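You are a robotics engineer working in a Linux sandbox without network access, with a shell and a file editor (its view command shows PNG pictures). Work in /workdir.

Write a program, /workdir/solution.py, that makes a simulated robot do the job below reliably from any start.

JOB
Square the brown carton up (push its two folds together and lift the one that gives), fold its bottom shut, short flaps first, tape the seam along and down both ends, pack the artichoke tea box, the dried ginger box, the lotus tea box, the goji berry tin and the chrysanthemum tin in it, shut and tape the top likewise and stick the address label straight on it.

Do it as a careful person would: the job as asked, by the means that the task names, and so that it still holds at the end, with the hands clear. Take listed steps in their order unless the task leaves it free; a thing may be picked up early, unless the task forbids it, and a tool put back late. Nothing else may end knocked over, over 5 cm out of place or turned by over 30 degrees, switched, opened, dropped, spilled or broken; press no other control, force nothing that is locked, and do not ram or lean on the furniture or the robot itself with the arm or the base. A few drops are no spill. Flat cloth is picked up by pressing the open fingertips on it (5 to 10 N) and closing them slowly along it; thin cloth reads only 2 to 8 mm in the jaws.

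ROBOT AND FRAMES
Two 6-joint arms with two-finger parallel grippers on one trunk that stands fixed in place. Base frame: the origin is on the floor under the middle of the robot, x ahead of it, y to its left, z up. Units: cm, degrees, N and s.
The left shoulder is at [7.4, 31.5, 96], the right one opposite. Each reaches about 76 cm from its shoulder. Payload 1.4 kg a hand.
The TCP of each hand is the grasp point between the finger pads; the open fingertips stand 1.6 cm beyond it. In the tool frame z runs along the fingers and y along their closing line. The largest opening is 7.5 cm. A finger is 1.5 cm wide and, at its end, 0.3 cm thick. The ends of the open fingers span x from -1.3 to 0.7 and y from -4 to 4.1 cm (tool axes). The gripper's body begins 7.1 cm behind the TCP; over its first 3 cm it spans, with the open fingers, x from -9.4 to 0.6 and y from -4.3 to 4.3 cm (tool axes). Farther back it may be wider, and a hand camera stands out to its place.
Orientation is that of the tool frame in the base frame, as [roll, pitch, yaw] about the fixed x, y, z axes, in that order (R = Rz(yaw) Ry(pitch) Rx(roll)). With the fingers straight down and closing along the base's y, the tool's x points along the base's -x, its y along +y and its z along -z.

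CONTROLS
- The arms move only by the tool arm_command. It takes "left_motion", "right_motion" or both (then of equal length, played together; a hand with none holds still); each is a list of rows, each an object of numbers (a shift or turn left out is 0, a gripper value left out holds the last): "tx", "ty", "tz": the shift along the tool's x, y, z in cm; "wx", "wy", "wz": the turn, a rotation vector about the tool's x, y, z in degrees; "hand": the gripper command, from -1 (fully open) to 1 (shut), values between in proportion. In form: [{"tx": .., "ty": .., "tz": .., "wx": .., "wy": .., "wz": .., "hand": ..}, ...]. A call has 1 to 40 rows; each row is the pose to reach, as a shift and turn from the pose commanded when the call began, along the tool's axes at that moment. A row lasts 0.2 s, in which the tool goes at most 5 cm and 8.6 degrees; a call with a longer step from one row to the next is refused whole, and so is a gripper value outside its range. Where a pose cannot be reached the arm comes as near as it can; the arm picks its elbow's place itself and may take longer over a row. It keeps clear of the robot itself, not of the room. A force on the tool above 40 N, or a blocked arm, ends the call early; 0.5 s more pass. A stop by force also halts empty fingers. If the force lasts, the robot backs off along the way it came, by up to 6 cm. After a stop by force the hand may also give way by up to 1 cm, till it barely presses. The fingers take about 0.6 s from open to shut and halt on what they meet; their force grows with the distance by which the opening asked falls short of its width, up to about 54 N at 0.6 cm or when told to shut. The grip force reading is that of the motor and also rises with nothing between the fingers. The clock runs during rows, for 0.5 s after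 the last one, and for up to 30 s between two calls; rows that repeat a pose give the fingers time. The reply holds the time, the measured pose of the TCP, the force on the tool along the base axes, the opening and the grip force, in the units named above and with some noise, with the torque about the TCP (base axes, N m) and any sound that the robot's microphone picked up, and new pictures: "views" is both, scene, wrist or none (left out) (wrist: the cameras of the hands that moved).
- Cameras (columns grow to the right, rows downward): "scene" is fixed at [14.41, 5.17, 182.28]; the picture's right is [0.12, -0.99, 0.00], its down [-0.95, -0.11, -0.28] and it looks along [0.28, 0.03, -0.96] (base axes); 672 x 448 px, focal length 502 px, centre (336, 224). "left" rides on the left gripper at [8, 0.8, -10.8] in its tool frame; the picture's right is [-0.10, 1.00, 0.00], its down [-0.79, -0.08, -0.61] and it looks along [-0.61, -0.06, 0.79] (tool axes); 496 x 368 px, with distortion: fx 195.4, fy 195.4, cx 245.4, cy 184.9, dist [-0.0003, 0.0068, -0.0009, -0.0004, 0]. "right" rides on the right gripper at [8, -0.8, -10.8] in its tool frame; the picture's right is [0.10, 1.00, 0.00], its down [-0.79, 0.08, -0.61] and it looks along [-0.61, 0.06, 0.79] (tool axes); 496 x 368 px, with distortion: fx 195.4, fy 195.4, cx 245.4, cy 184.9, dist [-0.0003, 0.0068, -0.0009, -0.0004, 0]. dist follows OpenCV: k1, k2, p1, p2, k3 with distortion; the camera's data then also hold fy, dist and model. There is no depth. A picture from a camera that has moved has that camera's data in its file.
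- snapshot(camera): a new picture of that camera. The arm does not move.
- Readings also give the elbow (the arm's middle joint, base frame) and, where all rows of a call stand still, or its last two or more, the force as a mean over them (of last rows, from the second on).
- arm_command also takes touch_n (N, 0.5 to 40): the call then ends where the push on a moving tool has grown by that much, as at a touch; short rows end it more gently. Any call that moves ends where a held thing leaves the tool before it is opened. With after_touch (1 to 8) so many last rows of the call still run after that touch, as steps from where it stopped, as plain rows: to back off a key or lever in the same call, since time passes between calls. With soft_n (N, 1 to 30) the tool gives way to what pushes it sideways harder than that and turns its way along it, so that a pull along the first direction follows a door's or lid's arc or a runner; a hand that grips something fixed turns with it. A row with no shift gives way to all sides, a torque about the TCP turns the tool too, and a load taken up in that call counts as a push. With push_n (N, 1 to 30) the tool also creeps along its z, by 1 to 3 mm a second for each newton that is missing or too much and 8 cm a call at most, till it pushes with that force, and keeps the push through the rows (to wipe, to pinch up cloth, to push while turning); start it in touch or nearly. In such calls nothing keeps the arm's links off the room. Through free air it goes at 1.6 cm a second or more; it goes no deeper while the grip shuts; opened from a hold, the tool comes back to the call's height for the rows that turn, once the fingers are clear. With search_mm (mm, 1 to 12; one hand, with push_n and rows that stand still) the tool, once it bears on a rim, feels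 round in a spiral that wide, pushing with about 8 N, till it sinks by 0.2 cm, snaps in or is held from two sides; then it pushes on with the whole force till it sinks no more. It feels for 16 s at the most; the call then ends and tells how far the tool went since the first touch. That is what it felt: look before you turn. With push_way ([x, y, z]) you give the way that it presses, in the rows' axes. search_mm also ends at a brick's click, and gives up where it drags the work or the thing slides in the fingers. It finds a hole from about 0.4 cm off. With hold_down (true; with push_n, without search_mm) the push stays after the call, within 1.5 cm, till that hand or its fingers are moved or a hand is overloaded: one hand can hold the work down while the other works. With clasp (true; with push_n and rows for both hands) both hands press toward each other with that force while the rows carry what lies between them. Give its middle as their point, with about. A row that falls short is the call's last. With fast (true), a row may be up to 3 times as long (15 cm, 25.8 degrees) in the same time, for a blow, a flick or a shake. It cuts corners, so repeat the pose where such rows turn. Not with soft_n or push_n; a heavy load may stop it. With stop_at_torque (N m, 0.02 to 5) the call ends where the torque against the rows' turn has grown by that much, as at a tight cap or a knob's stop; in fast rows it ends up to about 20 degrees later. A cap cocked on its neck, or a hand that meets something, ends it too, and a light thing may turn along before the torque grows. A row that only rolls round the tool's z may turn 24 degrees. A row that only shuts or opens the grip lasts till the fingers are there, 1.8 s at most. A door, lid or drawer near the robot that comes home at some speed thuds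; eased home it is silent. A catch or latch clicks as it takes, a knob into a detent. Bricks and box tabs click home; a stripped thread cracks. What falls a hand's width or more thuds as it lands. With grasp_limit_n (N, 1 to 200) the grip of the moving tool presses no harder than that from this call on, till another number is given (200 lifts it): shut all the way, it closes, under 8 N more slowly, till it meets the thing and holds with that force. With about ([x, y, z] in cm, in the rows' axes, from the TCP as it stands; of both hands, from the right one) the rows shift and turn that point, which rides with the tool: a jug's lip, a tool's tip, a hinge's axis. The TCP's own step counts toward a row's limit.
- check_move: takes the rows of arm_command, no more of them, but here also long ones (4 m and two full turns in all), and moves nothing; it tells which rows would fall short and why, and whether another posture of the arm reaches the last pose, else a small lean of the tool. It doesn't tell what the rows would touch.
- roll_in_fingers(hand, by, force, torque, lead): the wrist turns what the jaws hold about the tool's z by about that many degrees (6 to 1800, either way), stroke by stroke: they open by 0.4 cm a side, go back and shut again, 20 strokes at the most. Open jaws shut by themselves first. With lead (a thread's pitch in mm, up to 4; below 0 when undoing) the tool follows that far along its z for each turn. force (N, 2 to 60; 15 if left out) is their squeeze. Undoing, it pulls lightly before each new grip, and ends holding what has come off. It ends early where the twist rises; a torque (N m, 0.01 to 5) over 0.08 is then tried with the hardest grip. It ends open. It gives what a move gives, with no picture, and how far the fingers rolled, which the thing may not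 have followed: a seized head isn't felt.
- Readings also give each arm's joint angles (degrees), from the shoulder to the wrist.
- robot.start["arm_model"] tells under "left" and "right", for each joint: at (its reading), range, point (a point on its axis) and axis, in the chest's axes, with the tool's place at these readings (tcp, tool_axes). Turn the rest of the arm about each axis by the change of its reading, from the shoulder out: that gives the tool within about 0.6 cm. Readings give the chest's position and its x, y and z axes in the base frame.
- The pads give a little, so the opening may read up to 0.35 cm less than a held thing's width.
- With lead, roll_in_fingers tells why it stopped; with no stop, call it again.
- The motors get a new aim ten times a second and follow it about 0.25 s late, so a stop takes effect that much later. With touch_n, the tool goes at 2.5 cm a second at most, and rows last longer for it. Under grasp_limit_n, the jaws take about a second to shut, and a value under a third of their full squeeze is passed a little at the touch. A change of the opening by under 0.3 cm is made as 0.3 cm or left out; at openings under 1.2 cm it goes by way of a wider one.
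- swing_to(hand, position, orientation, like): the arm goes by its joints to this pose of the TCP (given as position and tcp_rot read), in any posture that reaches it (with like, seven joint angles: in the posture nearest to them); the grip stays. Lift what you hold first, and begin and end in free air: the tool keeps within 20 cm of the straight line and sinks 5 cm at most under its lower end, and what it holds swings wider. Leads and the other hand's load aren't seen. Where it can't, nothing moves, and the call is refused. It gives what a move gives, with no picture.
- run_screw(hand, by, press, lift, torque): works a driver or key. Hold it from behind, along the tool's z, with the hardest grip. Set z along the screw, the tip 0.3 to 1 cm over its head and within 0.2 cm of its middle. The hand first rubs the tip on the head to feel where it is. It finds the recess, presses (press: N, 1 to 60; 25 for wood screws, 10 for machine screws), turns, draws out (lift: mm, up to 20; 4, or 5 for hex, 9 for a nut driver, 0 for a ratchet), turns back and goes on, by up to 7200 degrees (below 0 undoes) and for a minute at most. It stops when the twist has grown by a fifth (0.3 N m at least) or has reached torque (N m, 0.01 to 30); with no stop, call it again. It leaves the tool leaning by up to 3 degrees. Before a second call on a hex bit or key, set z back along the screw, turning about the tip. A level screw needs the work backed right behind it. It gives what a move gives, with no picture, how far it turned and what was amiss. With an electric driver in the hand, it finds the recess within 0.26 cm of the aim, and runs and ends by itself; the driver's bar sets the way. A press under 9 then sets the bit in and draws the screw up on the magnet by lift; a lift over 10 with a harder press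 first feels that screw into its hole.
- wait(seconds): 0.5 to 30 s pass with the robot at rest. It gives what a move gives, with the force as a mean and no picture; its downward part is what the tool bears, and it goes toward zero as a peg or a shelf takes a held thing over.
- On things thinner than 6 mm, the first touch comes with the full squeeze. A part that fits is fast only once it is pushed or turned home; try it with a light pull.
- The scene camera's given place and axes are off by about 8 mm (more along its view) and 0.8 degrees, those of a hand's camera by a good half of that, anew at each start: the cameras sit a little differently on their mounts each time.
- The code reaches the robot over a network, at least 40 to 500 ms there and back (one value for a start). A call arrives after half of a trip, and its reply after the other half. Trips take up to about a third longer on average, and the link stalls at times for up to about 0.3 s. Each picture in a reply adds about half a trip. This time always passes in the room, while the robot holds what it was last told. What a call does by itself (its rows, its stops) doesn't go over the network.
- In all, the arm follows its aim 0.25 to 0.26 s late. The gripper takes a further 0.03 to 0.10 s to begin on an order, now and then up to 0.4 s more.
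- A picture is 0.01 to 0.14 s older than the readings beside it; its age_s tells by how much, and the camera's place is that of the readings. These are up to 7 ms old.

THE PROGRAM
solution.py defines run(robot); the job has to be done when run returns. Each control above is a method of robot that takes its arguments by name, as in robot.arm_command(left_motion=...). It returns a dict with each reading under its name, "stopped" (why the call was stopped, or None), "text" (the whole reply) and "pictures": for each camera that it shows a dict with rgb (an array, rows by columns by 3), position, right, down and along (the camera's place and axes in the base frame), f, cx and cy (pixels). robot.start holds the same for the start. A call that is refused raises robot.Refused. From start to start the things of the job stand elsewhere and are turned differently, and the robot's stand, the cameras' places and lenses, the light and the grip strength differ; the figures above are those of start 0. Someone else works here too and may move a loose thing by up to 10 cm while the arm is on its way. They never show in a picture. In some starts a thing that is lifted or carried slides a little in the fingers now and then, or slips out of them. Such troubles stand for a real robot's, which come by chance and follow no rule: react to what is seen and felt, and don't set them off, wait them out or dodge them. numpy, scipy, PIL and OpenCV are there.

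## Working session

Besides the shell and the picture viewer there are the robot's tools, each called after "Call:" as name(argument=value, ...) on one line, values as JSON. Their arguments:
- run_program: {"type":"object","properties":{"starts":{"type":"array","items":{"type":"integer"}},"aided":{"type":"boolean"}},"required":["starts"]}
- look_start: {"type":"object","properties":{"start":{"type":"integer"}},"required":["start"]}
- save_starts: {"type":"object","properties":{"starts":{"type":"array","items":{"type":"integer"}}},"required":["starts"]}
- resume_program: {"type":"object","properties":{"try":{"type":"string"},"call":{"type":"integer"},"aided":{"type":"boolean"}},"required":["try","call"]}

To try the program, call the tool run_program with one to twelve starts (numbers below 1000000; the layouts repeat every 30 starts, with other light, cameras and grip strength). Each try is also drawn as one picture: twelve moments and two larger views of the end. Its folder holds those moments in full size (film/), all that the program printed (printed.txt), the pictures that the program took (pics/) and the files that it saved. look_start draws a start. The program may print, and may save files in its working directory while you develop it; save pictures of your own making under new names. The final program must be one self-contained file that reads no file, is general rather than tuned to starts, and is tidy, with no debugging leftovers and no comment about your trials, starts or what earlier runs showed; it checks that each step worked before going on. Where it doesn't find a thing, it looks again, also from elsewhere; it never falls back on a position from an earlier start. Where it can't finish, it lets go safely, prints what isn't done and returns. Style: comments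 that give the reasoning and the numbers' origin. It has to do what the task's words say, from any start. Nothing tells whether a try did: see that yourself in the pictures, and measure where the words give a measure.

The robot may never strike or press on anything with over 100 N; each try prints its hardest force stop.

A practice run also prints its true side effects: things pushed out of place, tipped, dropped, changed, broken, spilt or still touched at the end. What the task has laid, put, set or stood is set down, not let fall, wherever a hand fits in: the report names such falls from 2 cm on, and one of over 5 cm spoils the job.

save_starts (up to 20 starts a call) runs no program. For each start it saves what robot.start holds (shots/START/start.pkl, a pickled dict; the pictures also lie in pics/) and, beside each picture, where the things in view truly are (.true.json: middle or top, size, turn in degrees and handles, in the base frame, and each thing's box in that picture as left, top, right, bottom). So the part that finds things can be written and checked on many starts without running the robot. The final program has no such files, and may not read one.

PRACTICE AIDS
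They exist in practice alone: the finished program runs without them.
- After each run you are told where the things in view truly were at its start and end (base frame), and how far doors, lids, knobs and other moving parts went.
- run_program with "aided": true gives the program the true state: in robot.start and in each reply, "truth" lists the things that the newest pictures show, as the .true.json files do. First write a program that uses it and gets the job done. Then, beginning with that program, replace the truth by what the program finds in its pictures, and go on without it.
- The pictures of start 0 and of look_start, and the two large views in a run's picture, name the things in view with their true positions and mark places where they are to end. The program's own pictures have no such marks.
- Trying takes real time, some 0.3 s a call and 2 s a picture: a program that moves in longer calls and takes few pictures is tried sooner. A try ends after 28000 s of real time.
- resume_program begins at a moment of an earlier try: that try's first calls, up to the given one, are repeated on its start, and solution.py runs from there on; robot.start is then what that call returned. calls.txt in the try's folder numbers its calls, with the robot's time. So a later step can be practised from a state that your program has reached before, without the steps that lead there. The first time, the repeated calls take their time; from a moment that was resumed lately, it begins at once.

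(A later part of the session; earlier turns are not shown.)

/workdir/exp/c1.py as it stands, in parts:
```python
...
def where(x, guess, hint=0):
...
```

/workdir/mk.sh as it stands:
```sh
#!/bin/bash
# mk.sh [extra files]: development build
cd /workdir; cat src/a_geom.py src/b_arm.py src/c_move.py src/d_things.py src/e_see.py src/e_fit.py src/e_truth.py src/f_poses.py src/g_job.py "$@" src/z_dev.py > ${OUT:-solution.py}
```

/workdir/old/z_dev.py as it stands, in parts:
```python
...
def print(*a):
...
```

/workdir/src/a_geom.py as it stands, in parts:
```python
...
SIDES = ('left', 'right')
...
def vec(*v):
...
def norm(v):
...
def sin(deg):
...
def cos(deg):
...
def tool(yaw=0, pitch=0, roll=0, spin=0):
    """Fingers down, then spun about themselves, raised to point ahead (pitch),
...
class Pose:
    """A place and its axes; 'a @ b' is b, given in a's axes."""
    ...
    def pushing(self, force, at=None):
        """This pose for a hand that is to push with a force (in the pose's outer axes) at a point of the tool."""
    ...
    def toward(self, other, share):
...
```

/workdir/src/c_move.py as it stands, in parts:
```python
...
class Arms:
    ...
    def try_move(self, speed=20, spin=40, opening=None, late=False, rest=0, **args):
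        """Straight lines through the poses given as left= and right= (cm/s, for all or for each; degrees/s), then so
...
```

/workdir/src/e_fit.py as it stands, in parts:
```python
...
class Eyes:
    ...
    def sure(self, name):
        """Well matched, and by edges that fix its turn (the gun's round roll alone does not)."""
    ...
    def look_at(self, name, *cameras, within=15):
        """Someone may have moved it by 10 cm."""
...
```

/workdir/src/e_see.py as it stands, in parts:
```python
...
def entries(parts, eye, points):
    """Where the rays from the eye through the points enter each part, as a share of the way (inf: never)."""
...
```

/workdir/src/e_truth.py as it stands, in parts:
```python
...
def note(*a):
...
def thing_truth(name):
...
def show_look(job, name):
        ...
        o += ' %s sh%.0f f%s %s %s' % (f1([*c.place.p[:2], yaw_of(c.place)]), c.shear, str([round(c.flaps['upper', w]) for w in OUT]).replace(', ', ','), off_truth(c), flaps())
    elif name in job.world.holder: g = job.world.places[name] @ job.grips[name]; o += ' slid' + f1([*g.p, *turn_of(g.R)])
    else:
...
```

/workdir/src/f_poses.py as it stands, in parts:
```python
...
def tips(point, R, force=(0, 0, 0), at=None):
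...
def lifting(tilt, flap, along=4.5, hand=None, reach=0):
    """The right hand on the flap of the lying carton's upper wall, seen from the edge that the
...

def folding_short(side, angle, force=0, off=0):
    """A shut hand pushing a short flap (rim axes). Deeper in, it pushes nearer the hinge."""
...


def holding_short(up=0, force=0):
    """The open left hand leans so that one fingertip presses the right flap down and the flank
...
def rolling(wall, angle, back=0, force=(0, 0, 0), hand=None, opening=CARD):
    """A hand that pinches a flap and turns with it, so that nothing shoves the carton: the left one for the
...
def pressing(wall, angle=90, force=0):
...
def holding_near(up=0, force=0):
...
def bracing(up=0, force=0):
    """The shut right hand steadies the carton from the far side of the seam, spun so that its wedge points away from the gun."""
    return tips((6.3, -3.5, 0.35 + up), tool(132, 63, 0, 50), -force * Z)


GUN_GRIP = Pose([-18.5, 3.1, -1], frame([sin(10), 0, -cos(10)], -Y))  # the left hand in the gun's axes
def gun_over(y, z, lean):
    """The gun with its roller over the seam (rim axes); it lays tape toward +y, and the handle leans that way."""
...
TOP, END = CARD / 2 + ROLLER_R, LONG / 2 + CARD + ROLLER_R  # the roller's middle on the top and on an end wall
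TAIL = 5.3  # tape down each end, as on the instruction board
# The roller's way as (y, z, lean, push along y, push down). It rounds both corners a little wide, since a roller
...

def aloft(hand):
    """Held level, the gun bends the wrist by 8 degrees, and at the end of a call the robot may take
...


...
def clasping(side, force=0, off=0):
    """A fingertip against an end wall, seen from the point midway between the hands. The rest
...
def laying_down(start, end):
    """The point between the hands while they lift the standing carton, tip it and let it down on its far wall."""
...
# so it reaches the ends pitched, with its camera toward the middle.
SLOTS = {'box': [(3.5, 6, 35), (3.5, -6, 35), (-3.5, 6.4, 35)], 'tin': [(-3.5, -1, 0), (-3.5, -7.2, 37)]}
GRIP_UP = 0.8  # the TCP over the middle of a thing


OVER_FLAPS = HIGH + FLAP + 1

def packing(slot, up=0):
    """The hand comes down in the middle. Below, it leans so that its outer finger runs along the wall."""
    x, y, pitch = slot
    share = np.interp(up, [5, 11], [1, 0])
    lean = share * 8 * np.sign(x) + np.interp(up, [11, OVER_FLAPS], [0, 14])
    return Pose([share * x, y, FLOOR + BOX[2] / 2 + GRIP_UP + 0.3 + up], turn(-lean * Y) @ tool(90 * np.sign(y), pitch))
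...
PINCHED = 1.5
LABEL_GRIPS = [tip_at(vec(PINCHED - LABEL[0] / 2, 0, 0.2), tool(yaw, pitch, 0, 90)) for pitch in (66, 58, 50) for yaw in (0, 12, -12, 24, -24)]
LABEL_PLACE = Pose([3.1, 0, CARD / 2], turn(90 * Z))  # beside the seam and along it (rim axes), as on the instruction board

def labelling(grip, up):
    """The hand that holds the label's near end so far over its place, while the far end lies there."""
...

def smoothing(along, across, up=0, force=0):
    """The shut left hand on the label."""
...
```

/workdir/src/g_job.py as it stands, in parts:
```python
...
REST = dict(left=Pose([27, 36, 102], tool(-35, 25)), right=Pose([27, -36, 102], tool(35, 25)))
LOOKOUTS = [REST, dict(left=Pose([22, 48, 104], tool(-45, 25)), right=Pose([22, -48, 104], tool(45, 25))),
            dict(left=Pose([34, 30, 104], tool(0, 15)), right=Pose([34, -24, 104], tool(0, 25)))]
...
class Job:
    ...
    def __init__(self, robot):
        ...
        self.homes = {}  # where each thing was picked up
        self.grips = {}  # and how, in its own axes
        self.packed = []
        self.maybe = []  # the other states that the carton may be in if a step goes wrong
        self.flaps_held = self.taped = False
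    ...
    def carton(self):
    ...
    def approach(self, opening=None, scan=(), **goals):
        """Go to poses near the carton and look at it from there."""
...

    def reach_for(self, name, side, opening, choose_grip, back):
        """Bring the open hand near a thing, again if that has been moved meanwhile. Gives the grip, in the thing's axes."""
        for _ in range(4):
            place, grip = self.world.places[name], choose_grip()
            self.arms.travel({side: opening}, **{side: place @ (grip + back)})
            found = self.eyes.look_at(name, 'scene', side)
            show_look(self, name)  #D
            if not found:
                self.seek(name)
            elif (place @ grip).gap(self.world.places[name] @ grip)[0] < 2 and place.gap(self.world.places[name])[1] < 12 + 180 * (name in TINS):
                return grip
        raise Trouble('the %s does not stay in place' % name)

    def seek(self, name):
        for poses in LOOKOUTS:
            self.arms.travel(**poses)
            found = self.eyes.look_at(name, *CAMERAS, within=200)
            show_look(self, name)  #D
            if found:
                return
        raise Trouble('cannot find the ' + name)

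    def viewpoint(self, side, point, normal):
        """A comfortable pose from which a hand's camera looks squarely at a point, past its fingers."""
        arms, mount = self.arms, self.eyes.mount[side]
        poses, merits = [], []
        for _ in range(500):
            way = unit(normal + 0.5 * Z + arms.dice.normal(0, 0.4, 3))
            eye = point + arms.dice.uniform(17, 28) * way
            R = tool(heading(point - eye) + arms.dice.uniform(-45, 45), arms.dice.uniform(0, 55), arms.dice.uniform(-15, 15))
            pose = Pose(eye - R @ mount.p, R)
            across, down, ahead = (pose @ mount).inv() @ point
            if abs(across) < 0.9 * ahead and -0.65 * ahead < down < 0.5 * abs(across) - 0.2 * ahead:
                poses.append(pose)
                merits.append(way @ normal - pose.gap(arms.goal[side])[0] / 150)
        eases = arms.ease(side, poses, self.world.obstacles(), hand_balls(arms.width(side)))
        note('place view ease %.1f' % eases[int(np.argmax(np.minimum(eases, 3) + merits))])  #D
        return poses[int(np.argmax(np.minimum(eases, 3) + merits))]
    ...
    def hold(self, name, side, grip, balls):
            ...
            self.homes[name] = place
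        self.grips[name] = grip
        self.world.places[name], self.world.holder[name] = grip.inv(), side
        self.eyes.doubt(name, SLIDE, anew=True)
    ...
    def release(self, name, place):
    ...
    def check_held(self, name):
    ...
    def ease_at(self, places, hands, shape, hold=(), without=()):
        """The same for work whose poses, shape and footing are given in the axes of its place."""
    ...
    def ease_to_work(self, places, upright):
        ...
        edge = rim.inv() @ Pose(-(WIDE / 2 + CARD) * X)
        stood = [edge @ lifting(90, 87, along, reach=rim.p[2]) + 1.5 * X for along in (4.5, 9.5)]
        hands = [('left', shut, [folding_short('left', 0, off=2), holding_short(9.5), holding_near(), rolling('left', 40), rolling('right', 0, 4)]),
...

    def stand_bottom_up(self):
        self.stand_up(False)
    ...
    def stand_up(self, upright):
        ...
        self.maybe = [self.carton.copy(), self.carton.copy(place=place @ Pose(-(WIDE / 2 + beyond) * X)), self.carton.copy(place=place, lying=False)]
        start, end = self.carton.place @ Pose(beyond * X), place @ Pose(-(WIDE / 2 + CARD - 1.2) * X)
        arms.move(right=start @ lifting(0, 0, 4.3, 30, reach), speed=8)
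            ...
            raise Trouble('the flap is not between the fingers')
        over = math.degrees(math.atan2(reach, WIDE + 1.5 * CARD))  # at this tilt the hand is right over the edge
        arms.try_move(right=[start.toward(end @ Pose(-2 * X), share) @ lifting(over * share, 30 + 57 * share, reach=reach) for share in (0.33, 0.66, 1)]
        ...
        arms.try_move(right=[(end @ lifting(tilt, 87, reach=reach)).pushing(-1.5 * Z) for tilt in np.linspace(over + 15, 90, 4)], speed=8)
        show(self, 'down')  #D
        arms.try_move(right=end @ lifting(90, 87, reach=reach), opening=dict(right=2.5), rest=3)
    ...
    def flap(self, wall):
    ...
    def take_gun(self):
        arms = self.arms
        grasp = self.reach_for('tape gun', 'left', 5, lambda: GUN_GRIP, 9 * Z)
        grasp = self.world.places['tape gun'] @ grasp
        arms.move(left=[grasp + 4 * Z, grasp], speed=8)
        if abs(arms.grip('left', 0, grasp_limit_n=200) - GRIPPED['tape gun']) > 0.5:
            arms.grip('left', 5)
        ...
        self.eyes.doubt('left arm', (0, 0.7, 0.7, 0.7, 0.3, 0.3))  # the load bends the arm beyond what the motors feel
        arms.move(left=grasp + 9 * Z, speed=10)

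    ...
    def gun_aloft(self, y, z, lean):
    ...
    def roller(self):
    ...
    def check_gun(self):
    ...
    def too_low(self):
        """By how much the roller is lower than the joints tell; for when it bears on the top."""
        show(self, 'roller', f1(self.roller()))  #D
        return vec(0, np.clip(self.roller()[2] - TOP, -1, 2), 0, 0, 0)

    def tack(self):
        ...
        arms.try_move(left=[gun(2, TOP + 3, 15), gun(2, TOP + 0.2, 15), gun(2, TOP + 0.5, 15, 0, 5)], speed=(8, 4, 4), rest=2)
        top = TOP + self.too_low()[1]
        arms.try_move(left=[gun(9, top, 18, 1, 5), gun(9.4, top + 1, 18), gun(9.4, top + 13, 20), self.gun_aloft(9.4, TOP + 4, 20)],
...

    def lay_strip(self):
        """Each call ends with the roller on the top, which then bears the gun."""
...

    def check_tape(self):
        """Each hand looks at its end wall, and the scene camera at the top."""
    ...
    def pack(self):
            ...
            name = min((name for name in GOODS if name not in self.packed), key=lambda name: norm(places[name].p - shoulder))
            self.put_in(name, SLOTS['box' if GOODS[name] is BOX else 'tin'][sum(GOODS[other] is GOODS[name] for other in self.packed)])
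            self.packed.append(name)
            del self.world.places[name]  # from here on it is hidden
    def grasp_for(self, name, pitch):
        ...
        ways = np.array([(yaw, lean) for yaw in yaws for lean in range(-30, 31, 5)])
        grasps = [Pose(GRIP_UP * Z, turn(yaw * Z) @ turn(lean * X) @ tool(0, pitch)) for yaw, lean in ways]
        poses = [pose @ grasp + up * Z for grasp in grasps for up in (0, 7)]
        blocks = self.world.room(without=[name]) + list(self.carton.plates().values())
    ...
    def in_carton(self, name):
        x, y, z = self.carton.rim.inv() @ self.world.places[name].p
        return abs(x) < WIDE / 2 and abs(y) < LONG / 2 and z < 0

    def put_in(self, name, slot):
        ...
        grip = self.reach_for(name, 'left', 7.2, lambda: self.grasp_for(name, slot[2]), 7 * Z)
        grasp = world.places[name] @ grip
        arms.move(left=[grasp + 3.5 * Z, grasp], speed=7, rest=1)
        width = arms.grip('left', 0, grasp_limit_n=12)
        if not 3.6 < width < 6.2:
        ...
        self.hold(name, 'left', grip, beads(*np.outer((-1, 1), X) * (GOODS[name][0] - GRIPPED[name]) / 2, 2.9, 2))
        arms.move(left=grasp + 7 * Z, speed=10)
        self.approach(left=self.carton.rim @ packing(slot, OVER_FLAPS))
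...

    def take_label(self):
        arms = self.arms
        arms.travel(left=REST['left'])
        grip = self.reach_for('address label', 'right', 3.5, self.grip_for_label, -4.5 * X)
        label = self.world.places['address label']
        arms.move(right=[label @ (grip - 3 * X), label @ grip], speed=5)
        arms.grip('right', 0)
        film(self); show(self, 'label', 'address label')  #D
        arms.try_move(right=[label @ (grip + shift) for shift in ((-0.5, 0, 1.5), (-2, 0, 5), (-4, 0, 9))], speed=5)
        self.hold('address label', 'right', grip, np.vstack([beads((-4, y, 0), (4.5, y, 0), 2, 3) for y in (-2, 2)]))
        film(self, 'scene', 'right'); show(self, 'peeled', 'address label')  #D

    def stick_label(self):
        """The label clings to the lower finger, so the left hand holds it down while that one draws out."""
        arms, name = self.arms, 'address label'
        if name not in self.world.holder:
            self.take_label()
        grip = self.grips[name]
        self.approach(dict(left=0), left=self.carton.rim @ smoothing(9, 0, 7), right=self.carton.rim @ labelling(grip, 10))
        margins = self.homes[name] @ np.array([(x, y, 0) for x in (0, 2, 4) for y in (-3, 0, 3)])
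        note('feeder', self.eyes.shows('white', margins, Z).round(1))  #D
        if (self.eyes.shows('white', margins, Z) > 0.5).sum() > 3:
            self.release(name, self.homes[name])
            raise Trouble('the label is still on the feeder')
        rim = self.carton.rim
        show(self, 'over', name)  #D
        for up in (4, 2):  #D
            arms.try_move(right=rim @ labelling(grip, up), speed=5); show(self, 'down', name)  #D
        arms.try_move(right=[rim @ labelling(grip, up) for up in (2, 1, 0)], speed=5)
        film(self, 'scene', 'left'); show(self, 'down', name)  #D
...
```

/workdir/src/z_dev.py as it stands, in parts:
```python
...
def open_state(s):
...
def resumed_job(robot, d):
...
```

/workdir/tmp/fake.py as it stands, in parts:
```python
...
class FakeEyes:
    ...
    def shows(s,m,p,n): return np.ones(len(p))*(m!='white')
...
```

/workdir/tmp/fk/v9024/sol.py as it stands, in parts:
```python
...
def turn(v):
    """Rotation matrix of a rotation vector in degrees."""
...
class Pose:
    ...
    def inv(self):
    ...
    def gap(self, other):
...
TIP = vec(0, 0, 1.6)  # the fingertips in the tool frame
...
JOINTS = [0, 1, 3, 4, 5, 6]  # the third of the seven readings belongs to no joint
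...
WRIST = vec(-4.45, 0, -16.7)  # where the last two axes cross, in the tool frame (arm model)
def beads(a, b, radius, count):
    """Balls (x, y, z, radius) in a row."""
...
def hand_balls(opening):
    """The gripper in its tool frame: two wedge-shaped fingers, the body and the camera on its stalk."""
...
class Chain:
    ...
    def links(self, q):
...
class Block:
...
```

```bash
cd /workdir && sed -n 45,115p src/b_arm.py && cat > tmp/t2.py <<'E'
exec(open('/workdir/tmp/sol.py').read())
for s,n in ((0,256),(0,220),(1,240),(1,276),(21,250),(21,285),(24,251),(26,256),(26,220),(7,220),(13,240)):
    run='031_start%d'%s; j=job_at(run,7); D={d['n']:d['r'] for d in dat(run) if 'r' in d}; k=j.arms.chain['left']; c=j.carton
    q=np.array(D[n-1]['left_joint angles'])[JOINTS]+j.arms.fault['left']; B=k.body(q[None],hand_balls(5.4))[0]
    pts,ax=k.links(q); R=c.rim.inv()
    print(s,n,f1(q),'bend',f1(R@pts[3]),'wrist',f1(R@(k.pose(q)@WRIST)),'elbow',f1(R@pts[2]), [(key[1],'%.1f'%p.gap(B[None,4:14])[0]) for key,p in c.plates().items() if key[0]=='upper'])
E
python3 tmp/t2.py
```

```text
                      4: beads(wrist + 3 * X, wrist + 6 * X, 3.4, 2)}

    def frames(self, Q):
        """For each joint, how its link has turned and shifted from the square posture."""
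        angles = np.radians(np.atleast_2d(Q) - self.zero)[:, :, None, None]
        R, t, frames = np.eye(3), np.zeros(3), []
        for j, (point, axis) in enumerate(zip(self.points, self.axes)):
            K = np.cross(np.eye(3), axis)
            own = np.eye(3) + np.sin(angles[:, j]) * K + (1 - np.cos(angles[:, j])) * (K @ K)
            t, R = t + (R @ (point - own @ point)[..., None])[..., 0], R @ own
            frames.append((R, t))
        return frames

    def links(self, q):
        frames = self.frames(q)
        return (np.array([R[0] @ point + t[0] for (R, t), point in zip(frames, self.points)]),
                np.array([R[0] @ axis for (R, _), axis in zip(frames, self.axes)]))

    def poses(self, Q):
        return [Pose(t, R) @ self.tcp for R, t in zip(*self.frames(Q)[-1])]

    def pose(self, q):
        return self.poses(q)[0]

    def solve(self, poses):
        """Joint angles for poses, elbow up. A pose too far away gets a straight elbow."""
        R, wrist = np.array([p.R for p in poses]), np.array([p @ WRIST for p in poses]) - self.points[0]
        base = np.arctan2(wrist[:, 1], wrist[:, 0])
        out = np.c_[np.cos(base), np.sin(base), 0 * base]
        along = R[:, :, 2]
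        pitch = np.arctan2(-along[:, 2], (along * out).sum(1))
        sway = np.arcsin(np.clip((along * np.cross(Z, out)).sum(1), -1, 1))
        under = -np.sin(pitch)[:, None] * out - np.cos(pitch)[:, None] * Z
        roll = np.arctan2((np.cross(R[:, :, 0], under) * along).sum(1), (R[:, :, 0] * under).sum(1))
        shoulder = self.points[1] - self.points[0]
        r = np.hypot(*wrist.T[:2]) - shoulder[0] - self.stub * np.cos(pitch)
        z = wrist[:, 2] - shoulder[2] + self.stub * np.sin(pitch)
        bend = np.arccos(np.clip((r * r + z * z - self.upper ** 2 - self.fore ** 2) / (2 * self.upper * self.fore), -1, 1))
        lean = np.arctan2(r, z) - np.arctan2(self.fore * np.sin(bend), self.upper + self.fore * np.cos(bend))
        elbow = bend + math.radians(self.straight)
        sense = np.sign(self.axes[0, 2])  # the two arms count these three joints as mirror images
        return np.degrees(np.c_[sense * base, lean, elbow, pitch - lean - elbow + np.pi / 2, np.pi / 2 - sense * sway, -sense * roll])

    def margin(self, Q):
        """Degrees left to the nearest joint limit."""
        return np.minimum(Q - self.low, self.high - Q).min(-1)

    def body(self, Q, hand):
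        """The arm's balls and those given in the tool frame, as (postures, balls, 4)."""
        frames = self.frames(Q)
        parts = [*self.balls.items(), (5, np.c_[self.tcp @ hand[:, :3], hand[:, 3]])]
        centres = np.concatenate([b[:, :3] @ frames[j][0].transpose(0, 2, 1) + frames[j][1][:, None] for j, b in parts], 1)
        radii = np.concatenate([b[:, 3] for _, b in parts])
        return np.dstack([centres, np.broadcast_to(radii, centres.shape[:2])])


class Block:
    """A box to keep clear of: its middle's pose and its size."""

    def __init__(self, pose, size):
        self.pose, self.half = pose, np.asarray(size, float) / 2

    def gap(self, balls):
        d = abs(self.pose.inv() @ balls[..., :3]) - self.half
        return (np.linalg.norm(np.maximum(d, 0), axis=-1) + np.minimum(d.max(-1), 0) - balls[..., 3]).min(-1)


def gap_between(a, b):
    """The least gap between two sets of balls, posture by posture."""
    squares = (a[..., :3] ** 2).sum(-1)[:, :, None] + (b[..., :3] ** 2).sum(-1)[:, None] - 2 * a[..., :3] @ b[..., :3].transpose(0, 2, 1)
    return (np.sqrt(np.maximum(squares, 0)) - a[:, :, None, 3] - b[:, None, :, 3]).min((1, 2))
0 256 (34.7 50.7 79.8 42.7 53.8 -93.3) bend (0.2 -0.1 17.1) wrist (1.1 -0.1 9.8) elbow (-22.3 -0.6 28.5) [('near', '5.4'), ('left', '7.2'), ('far', '-0.5'), ('right', '4.1')]
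0 220 (34.4 50.5 80.2 40.9 124.1 88.7) bend (0.1 0.1 17.1) wrist (1.2 0.2 9.9) elbow (-22.4 -0.5 28.5) [('near', '5.5'), ('left', '3.7'), ('far', '-0.3'), ('right', '8.0')]
1 240 (38.4 50.6 79.1 43.9 125.0 93.5) bend (0.3 0.1 17.5) wrist (1.1 0.0 10.2) elbow (-22.3 1.5 28.5) [('near', '5.6'), ('left', '4.0'), ('far', '-0.2'), ('right', '7.6')]
1 276 (38.0 50.8 79.5 41.5 54.3 -90.9) bend (0.3 0.4 17.1) wrist (1.3 0.3 9.9) elbow (-22.2 1.6 28.4) [('near', '5.7'), ('left', '7.1'), ('far', '-0.4'), ('right', '4.4')]
21 250 (34.5 46.4 88.6 38.5 125.1 93.2) bend (0.4 -0.2 16.9) wrist (1.3 -0.3 9.6) elbow (-21.1 1.2 30.0) [('near', '5.6'), ('left', '4.3'), ('far', '-0.7'), ('right', '7.0')]Traceback (most recent call last):
  File "/workdir/tmp/t2.py", line 4, in <module>
    q=np.array(D[n-1]['left_joint angles'])[JOINTS]+j.arms.fault['left']; B=k.body(q[None],hand_balls(5.4))[0]
               ~~~~~~^^^^^^^^^^^^^^^^^^^^^
KeyError: 'left_joint angles'
```

```bash
cd /workdir && cat tmp/rec.out; ls runs/031_start7; cat > tmp/t3.py <<'E'
import json,glob,numpy as np
for run in sorted(glob.glob('/workdir/runs/031_*')):
    last={}; out=[]
    for l in open(run+'/dat.jsonl'):
        d=json.loads(l)
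        if 'r' not in d: continue
        r=d['r']
        for t in r.get('truth',[]):
            n=t['name']
            if 'flap' in n or 'wall' in n or 'centre' not in t: continue
            p=np.array(t['centre'])
            if n in last:
                p0,n0,l0,r0=last[n]; mv=np.linalg.norm(p-p0)
                near=min(np.linalg.norm(np.array(x)-y) for x in (l0,r0,r.get('left_position',l0),r.get('right_position',r0)) for y in (p,p0))
                if mv>1.5 and near>(24 if 'gun' in n or 'carton' in n else 9) and p0[2]<82: out.append('%s %d-%d %.0fcm near%.0f t%.0f'%(n[:9],n0,d['n'],mv,near,t['tilt']))
            if 'left_position' in r: last[n]=p,d['n'],r['left_position'],r['right_position']
    print(run[-7:],out)
E
python3 tmp/t3.py; python3 - <<'E'
import json,numpy as np
for l in open('/workdir/runs/031_start4/dat.jsonl'):
    d=json.loads(l)
    if 'r' in d and 250<=d['n']<=257:
        r=d['r']; print(d['n'],d['control'],r.get('left_position'),r.get('left_width'),[(t['centre'],t['tilt']) for t in r.get('truth',[]) if 'chrys' in t['name']])
E
```

```text
031_start0 46
replay: out of step at 453
031_start1 67
calls.txt
dat.jsonl
film
film.png
log.txt
pics
printed.txt
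solution.py
_start0 []
_start1 []
start13 []
start17 ['red tape  222-237 2cm near27 t0', 'dried gin 413-425 4cm near11 t0', 'lotus tea 413-425 2cm near15 t4', 'dried gin 413-426 4cm near11 t0', 'lotus tea 413-426 2cm near15 t4', 'artichoke 413-427 3cm near16 t0', 'dried gin 413-427 4cm near11 t0', 'lotus tea 413-427 2cm near15 t4', 'artichoke 413-428 3cm near16 t0', 'dried gin 413-428 4cm near11 t0', 'lotus tea 413-428 2cm near15 t4', 'address l 570-571 3cm near100 t180']
start18 []
start19 []
_start2 []
start21 []
start24 ['dried gin 372-381 2cm near11 t0', 'dried gin 372-382 2cm near11 t0', 'dried gin 372-383 2cm near11 t0', 'dried gin 372-384 2cm near11 t0', 'dried gin 398-399 2cm near14 t0', 'lotus tea 398-399 2cm near20 t0', 'brown car 380-401 2cm near47 t90', 'brown car 380-402 2cm near47 t90', 'brown car 380-403 2cm near47 t90', 'brown car 380-404 2cm near47 t90', 'artichoke 372-416 2cm near17 t0', 'artichoke 372-417 2cm near17 t0']
start26 ['red tape  155-206 2cm near28 t0']
_start4 []
_start7 []
250 arm_command [43.71, 19.84, 85.13] 7.16 [([43.3, 19.5, 76.8], 0)]
251 snapshot None None [([43.3, 19.5, 76.8], 0)]
252 snapshot None None [([43.3, 19.5, 76.8], 0)]
253 arm_command [43.48, 19.91, 80.45] 7.16 [([41.6, 24.2, 76.8], 0)]
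254 arm_command [43.11, 19.77, 77.87] 0.0 [([42.2, 22.6, 77.4], 89)]
255 arm_command [43.26, 19.71, 77.86] 7.23 [([41.0, 26.0, 77.4], 89)]
256 snapshot None None [([41.0, 26.0, 77.4], 89)]
257 arm_command [43.19, 19.75, 86.88] 7.23 [([41.0, 26.0, 77.4], 89)]
```

```bash
cd /workdir && cat tmp/sub.py
cd tmp && cat > ed1.py <<'E'
from sub import *
P='../src/f_poses.py'; G='../src/g_job.py'
sub(P,"return tips((6.3, -3.5, 0.35 + up), tool(132, 63, 0, 50), -force * Z)","return tips((6.3, -9.5, 0.35 + up), tool(129, 74, 0, 75), -force * Z)")
between(P,"TAIL = 5.3","def aloft",'''TAIL = -5.5  # how far the tape goes down each end, as on the instruction board
# The roller's way as (y, z, lean, push along y, push down, speed). It rounds both corners a little wide, since a roller
# caught on a corner shoves the carton. It lays no tape with the handle leaning far back from the wall's normal,
# and an upright gun brings its roll near the right elbow.
TAPE_RIGHT = [(-LONG / 2, TOP + 2.5, 12, 0, 0, 16), (-END - 1.7, TOP + 1, 6, 0, 0, 10), (-END - 1.7, -1, 0, 0, 0, 12),
              (-END - 1.7, TAIL + 1, -8, 0, 0, 12), (-END, TAIL + 1, -8, 0, 0, 3), (-END, TAIL + 1, -8, 4, 0, 4), (-END, -0.8, -8, 4, 0, 4),
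              (-END, TOP + 1.2, 2, 0, 0, 5), (0.3 - LONG / 2, TOP + 1, 6, 0, 0, 6), (0.6 - LONG / 2, TOP, 6, 0, 5, 5)]
TAPE_TOP = [(-5, TOP, 10, 1, 5, 5), (2, TOP, 20, 1, 5, 6), (5, TOP, 32, 1, 5, 8), (8, TOP, 46, 0.5, 5, 8)]
LEAN, PUSH = 86, 5
TAPE_LEFT = [(10.4, TOP, 56, 0, 4, 8), (END + 0.9, TOP, 68, 0, 0, 8), (END + 0.9, -1, LEAN - 6, 0, 0, 8), (END, -1.2, LEAN - 2, -PUSH, 0, 4),
             (END, TAIL, LEAN, -PUSH, 1, 4), (END, TAIL - 0.2, LEAN, -PUSH, 1, 0.5), (END + 2.5, TAIL, LEAN, 0, 0, 8), (END + 3, 7, 45, 0, 0, 16)]


''')
between(P,"def folding_short","def folding_short",'''def hanging(reach):
    """How the carton is lifted clear: the tilt at which the hand is right over the edge, and how far beyond the edge's
    final place that should be. Once clear it swings to 75 degrees, which takes the edge back toward the robot."""
    return math.degrees(math.atan2(reach, WIDE + 1.5 * CARD)), 0.75 * (WIDE * sin(75) - reach * cos(75))


''')
between(G,"        stood = [edge @ lifting","    def stand_bottom_up",'''        over, ahead = hanging(rim.p[2])
        stood = [edge @ lifting(90, 87, along, reach=rim.p[2]) + X for along in (4.5, 9.5)] + [edge @ lifting(over, 87, reach=rim.p[2]) + (ahead, 0, 3)]
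        taping = [gun_over(*station[:3]) @ GUN_GRIP for station in (TAPE_RIGHT[1], TAPE_RIGHT[3], TAPE_LEFT[2], TAPE_LEFT[-2])]
        hands = [('left', shut, [folding_short('left', 0, off=2), holding_short(9.5), holding_near(), rolling('left', 40), rolling('right', 0, 4)]),
                 ('right', shut, [folding_short('right', 0, off=2), rolling('near', 0, 4), rolling('near', 60), rolling('far', 0, 4), rolling('far', 60),
                                  pressing('near'), pressing('far'), bracing(3)] + stood)]
        if upright:
            hands.append(('left', shut, [packing(slot, up) for slot in SLOTS['box'] + SLOTS['tin'] for up in (0, 5, OVER_FLAPS)]))
        else:
            hands += [(s, shut, [rim.inv() @ laying_down(Pose(), Pose())[0] @ clasping(s, off=2)]) for s in SIDES]
        swept = np.vstack([carton.points(), beads((-10.5, -11, 3), (-10.5, 11, 3), 0, 5), beads((10, -11, 10), (10, 11, 10), 0, 5)])  # as it swings
        corners = [(-8.5, -4, 0), (0, -12, 0), (8.5, -12, 0)]  # the nearest corner may stand over the table's edge
        with_gun = self.ease_at(places, [('left', gun, [rim @ p for p in taping])], swept, without=['tape gun'])
        others = self.ease_at(places, [(s, b, [rim @ p for p in poses]) for s, b, poses in hands], swept, corners)
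        bodies = [self.arms.chain[s].body(self.arms.chain[s].solve([place @ rim @ pose for place in places]), balls)
                  for s, balls, pose in (('left', gun, taping[0]), ('right', shut, bracing()))]
        return np.min([with_gun, others, gap_between(*bodies) - 3], axis=0)  # the gun's roll comes near the right elbow

''')
sub(G,"place @ Pose(-(WIDE / 2 + CARD - 1.2) * X)","place @ Pose(-(WIDE / 2 + CARD - 0.6) * X)")
between(G,"        over = math.degrees(math.atan2(reach","        show(self, 'down')",'''        over, ahead = hanging(reach)
        arms.try_move(right=[start.toward(end @ Pose((ahead - 3) * X), share) @ lifting(over * share, 30 + 57 * share, reach=reach) for share in (0.33, 0.66, 1)]
                      + [end @ (lifting(over, 87, reach=reach) + (ahead, 0, 2.7))], speed=10, rest=3)
        show(self, 'hang', 'red tape gun')  #D
        arms.try_move(right=[(end @ lifting(tilt, 87, reach=reach)).pushing(-1.5 * Z) for tilt in (73, 81, 90)], speed=8)
''')
sub(G,"return vec(0, np.clip(self.roller()[2] - TOP, -1, 2), 0, 0, 0)","return np.clip(self.roller()[2] - TOP, -1, 2)")
sub(G,"top = TOP + self.too_low()[1]","top = TOP + self.too_low()")
between(G,"    def lay_strip","    def check_tape",'''    def run_gun(self, stations, raised=0, then=()):
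        poses = [self.with_gun(y, z + raised, lean, onward, down) for y, z, lean, onward, down, _ in stations]
        return self.arms.try_move(left=poses + list(then), speed=[station[-1] for station in stations] + [16] * len(then))

    def lay_strip(self):
        """Each call ends with the roller on the top, which then bears the gun."""
        arms = self.arms
        self.approach(dict(right=0), left=self.gun_aloft(-3, TOP + 4, 12), right=self.carton.rim @ bracing(4))
        self.check_gun()
        rim = self.carton.rim
        arms.move(right=[rim @ bracing(1), rim @ bracing(-0.3), rim @ bracing(force=10)], speed=5)
        if self.run_gun(TAPE_RIGHT):
            film(self)  #D
            raised = self.too_low()
            self.check_held('tape gun')
            if self.run_gun(TAPE_TOP, raised):
                show(self, 'top', f1(self.roller()))  #D
                self.check_held('tape gun')
                self.run_gun(TAPE_LEFT, raised, [self.gun_aloft(END - 2, TOP + 4, 25)])
                show(self, 'taped')  #D
                return arms.move(right=[rim @ bracing(), rim @ bracing(5)], speed=8)
        raise Trouble('the tape gun was held up')

''')
sub(P,"lean = share * 8 * np.sign(x) +","lean = share * (12 if x > 0 else -8) +")
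sub(P,'''Below, it leans so that its outer finger runs along the wall."""''','''Below, it leans so that its outer finger runs along the wall
    and the wrist's motor keeps off the far flap."""''')
E
python3 ed1.py; cat rec.out; cat ../src/a_geom.py | sed -n 40,113p
```

```text
def sub(p,*pairs):
    s=open(('/workdir/'+p if '/' in p else '/workdir/src/'+p)).read()
    for a,b in pairs:
        assert a in s,a
        s=s.replace(a,b)
    open(('/workdir/'+p if '/' in p else '/workdir/src/'+p),'w').write(s)
def between(p,a,b,new):
    s=open(('/workdir/'+p if '/' in p else '/workdir/src/'+p)).read(); i=s.index(a); j=s.index(b,i+1) if b else len(s)
    open(('/workdir/'+p if '/' in p else '/workdir/src/'+p),'w').write(s[:i]+new+s[j:])
031_start0 46
replay: out of step at 453
031_start1 67
031_start13 8 KeyError(365)
031_start13 48

def heading(v):
    return math.degrees(math.atan2(v[1], v[0]))


def turn(v):
    """Rotation matrix of a rotation vector in degrees."""
    return cv2.Rodrigues(np.radians(np.asarray(v, float)))[0]


def turn_of(R):
    return np.degrees(Rotation.from_matrix(R).as_rotvec())


def nearest_rotation(M):
    u, _, vt = np.linalg.svd(M)
    return u @ vt


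def frame(z, y):
    """Axes with z as given and y as near to the given one as it can be."""
    z = unit(z)
    x = unit(np.cross(y, z))
    return np.column_stack([x, np.cross(z, x), z])


def tool(yaw=0, pitch=0, roll=0, spin=0):
    """Fingers down, then spun about themselves, raised to point ahead (pitch),
    leaned to point to the left (roll) and turned about the vertical (yaw)."""
    return turn(yaw * Z) @ turn(roll * X) @ turn(-pitch * Y) @ frame(-Z, Y) @ turn(spin * Z)


class Pose:
    """A place and its axes; 'a @ b' is b, given in a's axes."""

    def __init__(self, p=(0, 0, 0), R=None):
        self.p = np.array(p, float)
        self.R = np.eye(3) if R is None else R
        self.push = None

    def pushing(self, force, at=None):
        """This pose for a hand that is to push with a force (in the pose's outer axes) at a point of the tool."""
        pose = Pose(self.p, self.R)
        pose.push = (np.asarray(force, float), TIP if at is None else at)
        return pose

    def __matmul__(self, other):
        if isinstance(other, Pose):
            pose = Pose(self.p + self.R @ other.p, self.R @ other.R)
            pose.push = other.push and (self.R @ other.push[0], other.push[1])
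            return pose
        return self.p + np.asarray(other, float) @ self.R.T

    def __add__(self, shift):
        return Pose(self.p + shift, self.R)

    def __sub__(self, shift):
        return Pose(self.p - shift, self.R)

    def inv(self):
        return Pose(-self.R.T @ self.p, self.R.T)

    def toward(self, other, share):
        return Pose(self.p + share * (other.p - self.p), self.R @ turn(share * turn_of(self.R.T @ other.R)))

    def gap(self, other):
        return norm(other.p - self.p), norm(turn_of(self.R.T @ other.R))


TIP = vec(0, 0, 1.6)  # the fingertips in the tool frame


def tip_at(point, R):
    return Pose(point - R @ TIP, R)Traceback (most recent call last):
  File "/workdir/tmp/ed1.py", line 3, in <module>
    sub(P,"return tips((6.3, -3.5, 0.35 + up), tool(132, 63, 0, 50), -force * Z)","return tips((6.3, -9.5, 0.35 + up), tool(129, 74, 0, 75), -force * Z)")
    ~~~^^^^^^^^^^^^^^^^^^^^^^^^^^^^^^^^^^^^^^^^^^^^^^^^^^^^^^^^^^^^^^^^^^^^^^^^^^^^^^^^^^^^^^^^^^^^^^^^^^^^^^^^^^^^^^^^^^^^^^^^^^^^^^^^^^^^^^^^^^^^^^^^^^^
  File "/workdir/tmp/sub.py", line 2, in sub
    s=open(('/workdir/'+p if '/' in p else '/workdir/src/'+p)).read()
      ~~~~^^^^^^^^^^^^^^^^^^^^^^^^^^^^^^^^^^^^^^^^^^^^^^^^^^^^
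FileNotFoundError: [Errno 2] No such file or directory: '/workdir/../src/f_poses.py'
```

```bash
cd /workdir/tmp && cat > sub.py <<'E'
"""sub(file, old, new[, old, new ...]); between(file, from, upto, new); before(file, marker, new). file: name in src/"""
def _f(p): return '/workdir/'+p if '/' in p else '/workdir/src/'+p
def sub(p,*a):
    s=open(_f(p)).read()
    for x,y in (zip(a[::2],a[1::2]) if isinstance(a[0],str) else a):
        assert x in s,x
        s=s.replace(x,y)
    open(_f(p),'w').write(s)
def between(p,a,b,new):
    s=open(_f(p)).read(); i=s.index(a); j=s.index(b,i+1) if b else len(s)
    open(_f(p),'w').write(s[:i]+new+s[j:])
def before(p,a,new): sub(p,a,new+a)
E
sed -i "s#^P=.*#P='f_poses.py'; G='g_job.py'#; s#between(P,\"def folding_short\",\"def folding_short\",#before(P,\"def folding_short\",#" ed1.py && python3 ed1.py && cd .. && ./mk.sh /dev/null && python3 -c "import ast;ast.parse(open('solution.py').read())" && cat > tmp/t2.py <<'E'
exec(open('/workdir/tmp/sol.py').read())
j=job_at('031_start0',4); a=j.arms
for name,P in (('rest',[REST['left']]),('l1',[Pose([22,48,z],tool(-45,p)) for z,p in((104,25),(100,30),(104,40))]),('l2',[Pose([x,y,z],tool(yw,p)) for x,y,z,yw,p in ((34,30,104,0,15),(36,30,102,0,28),(40,30,102,-10,30),(38,22,102,0,30),(38,45,100,-50,25))])):
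    Q=a.chain['left'].solve(P); print(name,a.chain['left'].margin(Q).round(0),Q.round(0).tolist())
print(a.chain['left'].low,a.chain['left'].high)
E
python3 tmp/t2.py
```

```text
rest [14.] [[-23.0, -19.0, 111.0, 74.0, 69.0, -55.0]]
l1 [ -7.   0. -14.] [[-55.0, -3.0, 93.0, 95.0, 65.0, -101.0], [-59.0, -3.0, 103.0, 88.0, 61.0, -106.0], [-65.0, 2.0, 92.0, 102.0, 53.0, -115.0]]
l2 [13. 32. 35. 34. 10.] [[0.0, -1.0, 91.0, 75.0, 90.0, 0.0], [0.0, -9.0, 106.0, 56.0, 90.0, 0.0], [-1.0, -2.0, 100.0, 53.0, 84.0, -10.0], [16.0, -4.0, 102.0, 54.0, 98.0, 14.0], [-30.0, 15.0, 82.0, 78.0, 65.0, -79.0]]
[-148.          -88.           23.76327738  -88.            2.         -118.        ] [173. 118. 175.  88. 178. 118.]
```

```bash
cd /workdir/tmp && cat > ed2.py <<'E'
from sub import *
P='f_poses.py'; G='g_job.py'
between(G,"LOOKOUTS = ","SHUT = ",'''LOOKOUTS = [REST] + [dict(left=Pose([x, y, z], tool(-yaw, pitch)), right=Pose([x, -y, z], tool(yaw, pitch)))
                     for x, y, z, yaw, pitch in ((27, 47, 99, 35, 15), (38, 26, 103, 10, 28))]
''')
between(G,"    def reach_for","    def viewpoint",'''    def reach_for(self, name, side, opening, choose_grip, back):
        """Bring the open fingers round a thing, again if it has been moved meanwhile. Gives the grip, in the thing's axes."""
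        arms, places = self.arms, self.world.places
        for _ in range(5):
            grip = choose_grip()
            arms.travel({side: opening}, **{side: places[name] @ (grip + back)})
            if self.stays(name, side, grip, 2):
                place = places[name]
                arms.try_move(**{side: [place @ (grip + back / 2), place @ grip]}, speed=7, rest=1)
                show(self, 'round', name)  #D
                if arms.tip(side)[2] < (place @ grip @ TIP)[2] + 1.5 and self.stays(name, side, grip, 1.5):
                    return grip
                arms.try_move(**{side: place @ (grip + back)}, speed=10)
            if not self.eyes.sure(name):
                self.seek(name)
        raise Trouble('the %s does not stay in place' % name)

    def stays(self, name, side, grip, within):
        before = self.world.places[name]
        found = self.eyes.look_at(name, 'scene', side)
        show_look(self, name)  #D
        after = self.world.places[name]
        return found and norm(after @ grip.p - before @ grip.p) < within and before.gap(after)[1] < 12

    def seek(self, name):
        """A good may also have fallen into the carton."""
        for poses in LOOKOUTS + [dict(left=self.carton.rim @ packing(slot, OVER_FLAPS)) for slot in SLOTS['box'][:2] if name in GOODS]:
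            self.arms.travel(**poses)
            found = self.eyes.look_at(name, *CAMERAS, within=200)
            show_look(self, name)  #D
            if found and self.in_carton(name):
                raise Trouble('the %s has fallen into the carton' % name)
            if found:
                return
        raise Trouble('cannot find the ' + name)

''')
sub(G,"        self.grips = {}  # and how, in its own axes\n","","        self.grips[name] = grip\n","","        self.packed = []\n","        self.packed, self.label_grip = [], None\n")
sub('e_truth.py',"job.grips[name]","GUN_GRIP")
sub(G,'''        grasp = self.reach_for('tape gun', 'left', 5, lambda: GUN_GRIP, 9 * Z)
        grasp = self.world.places['tape gun'] @ grasp
        arms.move(left=[grasp + 4 * Z, grasp], speed=8)
''','''        self.reach_for('tape gun', 'left', 5, lambda: GUN_GRIP, 9 * Z)
''',"arms.move(left=grasp + 9 * Z, speed=10)","arms.move(left=arms.goal['left'] + 9 * Z, speed=10)")
sub(G,'''        grasp = world.places[name] @ grip
        arms.move(left=[grasp + 3.5 * Z, grasp], speed=7, rest=1)
''','',"arms.move(left=grasp + 7 * Z, speed=10)","arms.try_move(left=arms.goal['left'] + 7 * Z, speed=10)\n        self.check_held(name)")
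sub(G,'''        grasps = [Pose(GRIP_UP * Z, turn(yaw * Z) @ turn(lean * X) @ tool(0, pitch)) for yaw, lean in ways]
''','''        grasps = [Pose(GRIP_UP * Z, turn(yaw * Z) @ turn(lean * X) @ tool(0, pitch)) @ Pose(PAD * (pitch == 0) * X) for yaw, lean in ways]
''')
sub(P,"'tin': [(-3.5, -1, 0)","'tin': [(-3.5, -0.3, 0)","GRIP_UP = 0.8  # the TCP over the middle of a thing\n\n\n","GRIP_UP = 0.8  # the TCP over the middle of a thing\nPAD = 0.6  # the middle of an upright finger's pad lies this far beside the TCP\n")
sub(G,'''            self.put_in(name, SLOTS['box' if GOODS[name] is BOX else 'tin'][sum(GOODS[other] is GOODS[name] for other in self.packed)])
''','''            if not self.in_carton(name):
                self.put_in(name, SLOTS['box' if GOODS[name] is BOX else 'tin'][sum(GOODS[other] is GOODS[name] for other in self.packed)])
''',"return abs(x) < WIDE / 2 and abs(y) < LONG / 2 and z < 0","return name in GOODS and abs(x) < WIDE / 2 and abs(y) < LONG / 2 and z < 0")
between(G,"    def take_label","        rim = self.carton.rim\n        show(self, 'over'",'''    def take_label(self):
        arms, name = self.arms, 'address label'
        arms.travel(left=REST['left'])
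        grip = self.label_grip = self.reach_for(name, 'right', 3.5, self.grip_for_label, -4.5 * X)
        label = self.world.places[name]
        arms.grip('right', 0)
        show(self, 'label', name)  #D
        arms.try_move(right=[label @ (grip + shift) for shift in ((-0.5, 0, 1.5), (-2, 0, 5), (-4, 0, 9))], speed=5)
        self.hold(name, 'right', tilted(grip, 102), np.vstack([beads((-4, y, 0), (4.5, y, 0), 2, 3) for y in (-2, 2)]))  # it droops by 12 degrees
        self.eyes.doubt(name, (0.5, 0.5, 0.5, 8, 0, 3))
        show(self, 'peeled', name)  #D
        self.eyes.take('scene', 'right')
        bare = self.eyes.shows('dark', label @ np.array([(x, y, 0) for x in (1, 3, 5) for y in (-2.5, 0, 2.5)]), Z)
        note('feeder', bare.round(1))  #D
        if (bare > 0.5).sum() < 3 <= (bare < 0.5).sum():
            self.release(name, label)
            raise Trouble('the label is still on the feeder')

    def stick_label(self):
        """The label clings to the lower finger, so the left hand holds it down while that one draws out."""
        arms, name = self.arms, 'address label'
        if name not in self.world.holder:
            self.take_label()
        grip = self.label_grip
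        self.approach(dict(left=0), left=self.carton.rim @ smoothing(9, 0, 7), right=self.carton.rim @ labelling(grip, 10))
''')
sub(G,'''        for up in (4, 2):  #D
            arms.try_move(right=rim @ labelling(grip, up), speed=5); show(self, 'down', name)  #D
''','',"for up in (2, 1, 0)], speed=5)","for up in (4, 2, 1, 0)], speed=5)")
between(P,"def labelling","def smoothing",'''def tilted(grip, pitch):
    """The same grip with the fingers turned to another pitch about the pinch."""
    pinch = Pose((PINCHED - LABEL[0] / 2) * X)
    return pinch @ Pose(R=turn((math.degrees(math.acos(-grip.R[2, 2])) - pitch) * Y)) @ pinch.inv() @ grip


def labelling(grip, up):
    """The hand that holds the label's near end so far over its place, while the far end lies there."""
    free = LABEL[0] - PINCHED
    return LABEL_PLACE @ (tilted(grip, 64) + (free - math.sqrt(free ** 2 - min(up, 4) ** 2), 0, 0.5 + up))


''')
E
python3 ed2.py; cat rec.out; cat > t2.py <<'E'
exec(open('/workdir/tmp/sol.py').read())
j=job_at('031_start0',4); a=j.arms
for L in LOOKOUTS: print([a.chain[s].margin(a.chain[s].solve([L[s]])).round(0) for s in SIDES])
g=LABEL_GRIPS[11]; print([round(math.degrees(math.acos(-x.R[2,2]))) for x in (g,tilted(g,64),tilted(g,102))], tilted(g,64)@TIP, g@TIP)
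E
python3 t2.py
```

```text
031_start0 46
replay: out of step at 453
031_start1 67
031_start13 8 KeyError(365)
031_start13 48
replay: out of step at 340
replay: out of step at 341
replay: out of step at 342
replay: out of step at 343
replay: out of step at 348
replay: out of step at 349
replay: out of step at 350
replay: out of step at 351
replay: out of step at 352
replay: out of step at 353
replay: out of step at 354
replay: out of step at 355
031_start18 46
replay: out of step at 567
replay: out of step at 568
replay: out of step at 569
replay: out of step at 570
replay: out of step at 571
031_start17 82
031_start19 17
[array([14.]), array([14.])]
[array([13.]), array([13.])]
[array([31.]), array([31.])]
[50, 64, 101] [-4.24838438  0.          0.19405915] [-4.2  0.   0.2]
```

```bash
cd /workdir/tmp && cat > bench.py <<'E'
"""exec after sol.py: looks(run) -> records; setup(run,rec) -> job whose robot serves that look's pictures; do(job,rec)"""
exec(open('/workdir/tmp/rp.py').read())
_R={}
def looks(run): return pickle.load(open('/workdir/tmp/looks/%s.pkl'%run,'rb'))
RUNS=[os.path.basename(f)[:-4] for f in sorted(glob.glob('/workdir/tmp/looks/*.pkl'))]
def setup(run,rec):
    if run not in _R: _R.clear(); _R[run]=Replay(run,0,10**9)
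    r=_R[run]; st=open_state(rec['state']); r.n=st['n']; job=resumed_job(r,st); return job
def others(rec):
    out=[]
    for d in rec['k'].get('others',()): c=Carton(None); vars(c).update(d); c.flaps=dict(c.flaps); c.place=Pose(*d['place']); out.append(c)
    return out
def do(job,rec):
    k=dict(rec['k'])
    if 'others' in k: k['others']=others(rec)
    return getattr(job.eyes,rec['kind'])(*rec['a'],**k)
def find_look(run,n): return next(r for r in looks(run) if r['n1']==n)
E
cat > t4.py <<'E'
exec(open('/workdir/tmp/sol.py').read()); exec(open('/workdir/tmp/bench.py').read())
out={n:[] for n in [*GOODS,'bg','gunred','roll']}; rng=np.random.default_rng(0)
for R in RUNS:
    for rec in looks(R):
        if rec['kind']!='look_at' or rec['a'][0] not in GOODS or rec['k']: continue
        j=setup(R,rec); e=j.eyes; views=e.take(*rec['a'][1:]); name=rec['a'][0]; t=thing_truth(name)
        if norm(t.p-j.world.places[name].p)>1.5: continue
        e.fit(views,(10,5))
        for v in views:
            cam=e.camera(v); parts=e.everything(v); px=rng.uniform(0,1,(12000,2))*(np.array(v.light.shape[::-1])-1)
            def own(px):
                pts=cam@np.c_[(px-v.centre)/v.f,np.ones(len(px))]; en=entries(parts,cam.p,pts); return np.where(np.isfinite(en.min(1)),en.argmin(1),-1)
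            o=own(px); m=3 if v.name=='scene' else 7; same=np.all([own(px+d)==o for d in((m,0),(-m,0),(0,m),(0,-m))],0)&v.free(px)
            f=np.c_[sample(v.chroma,px[None])[0]-v.cast,sample(v.light,px[None])[0]]
            for k,p in enumerate(parts):
                key=p.owner if p.owner in GOODS else 'bg' if p.owner in('table','carton') else 'gunred' if p.material=='red' else 'roll' if p.material=='orange' else None
                if key: x=f[same&(o==k)]; out[key].append(x[:150])
pickle.dump({k:np.vstack(v) for k,v in out.items()},open('/workdir/tmp/col.pkl','wb'))
E
time python3 t4.py; cat > t5.py <<'E'
import pickle,numpy as np,cv2
D=pickle.load(open('/workdir/tmp/col.pkl','rb')); T=[]
for k,f in D.items():
    im=np.full((400,400,3),255,np.uint8)
    for g in np.arange(-1,2.1,.5):
        c=int((g+1.2)*110); cv2.line(im,(c,0),(c,399),(200,200,200) if g else (0,0,0)); r=int(399-(g+.8)*110); cv2.line(im,(0,r),(399,r),(200,200,200) if g else (0,0,0))
    for a,b,l in f[np.random.permutation(len(f))[:9000]]:
        cv2.circle(im,(int((a+1.2)*110),int(399-(b+.8)*110)),0,(255,0,0) if l<-2.2 else (0,160,0) if l<-1.3 else (0,0,255),-1)
    cv2.putText(im,k[:12]+' %d'%len(f),(3,15),0,.5,(0,0,0)); T.append(im)
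cv2.imwrite('/workdir/tmp/a.png',np.vstack([np.hstack(T[:4]),np.hstack(T[4:])]))
E
python3 t5.py
```

```text
replay: out of step at 340
replay: out of step at 341
replay: out of step at 342
replay: out of step at 343
real	0m42.791s
user	0m27.594s
sys	0m3.202s
```

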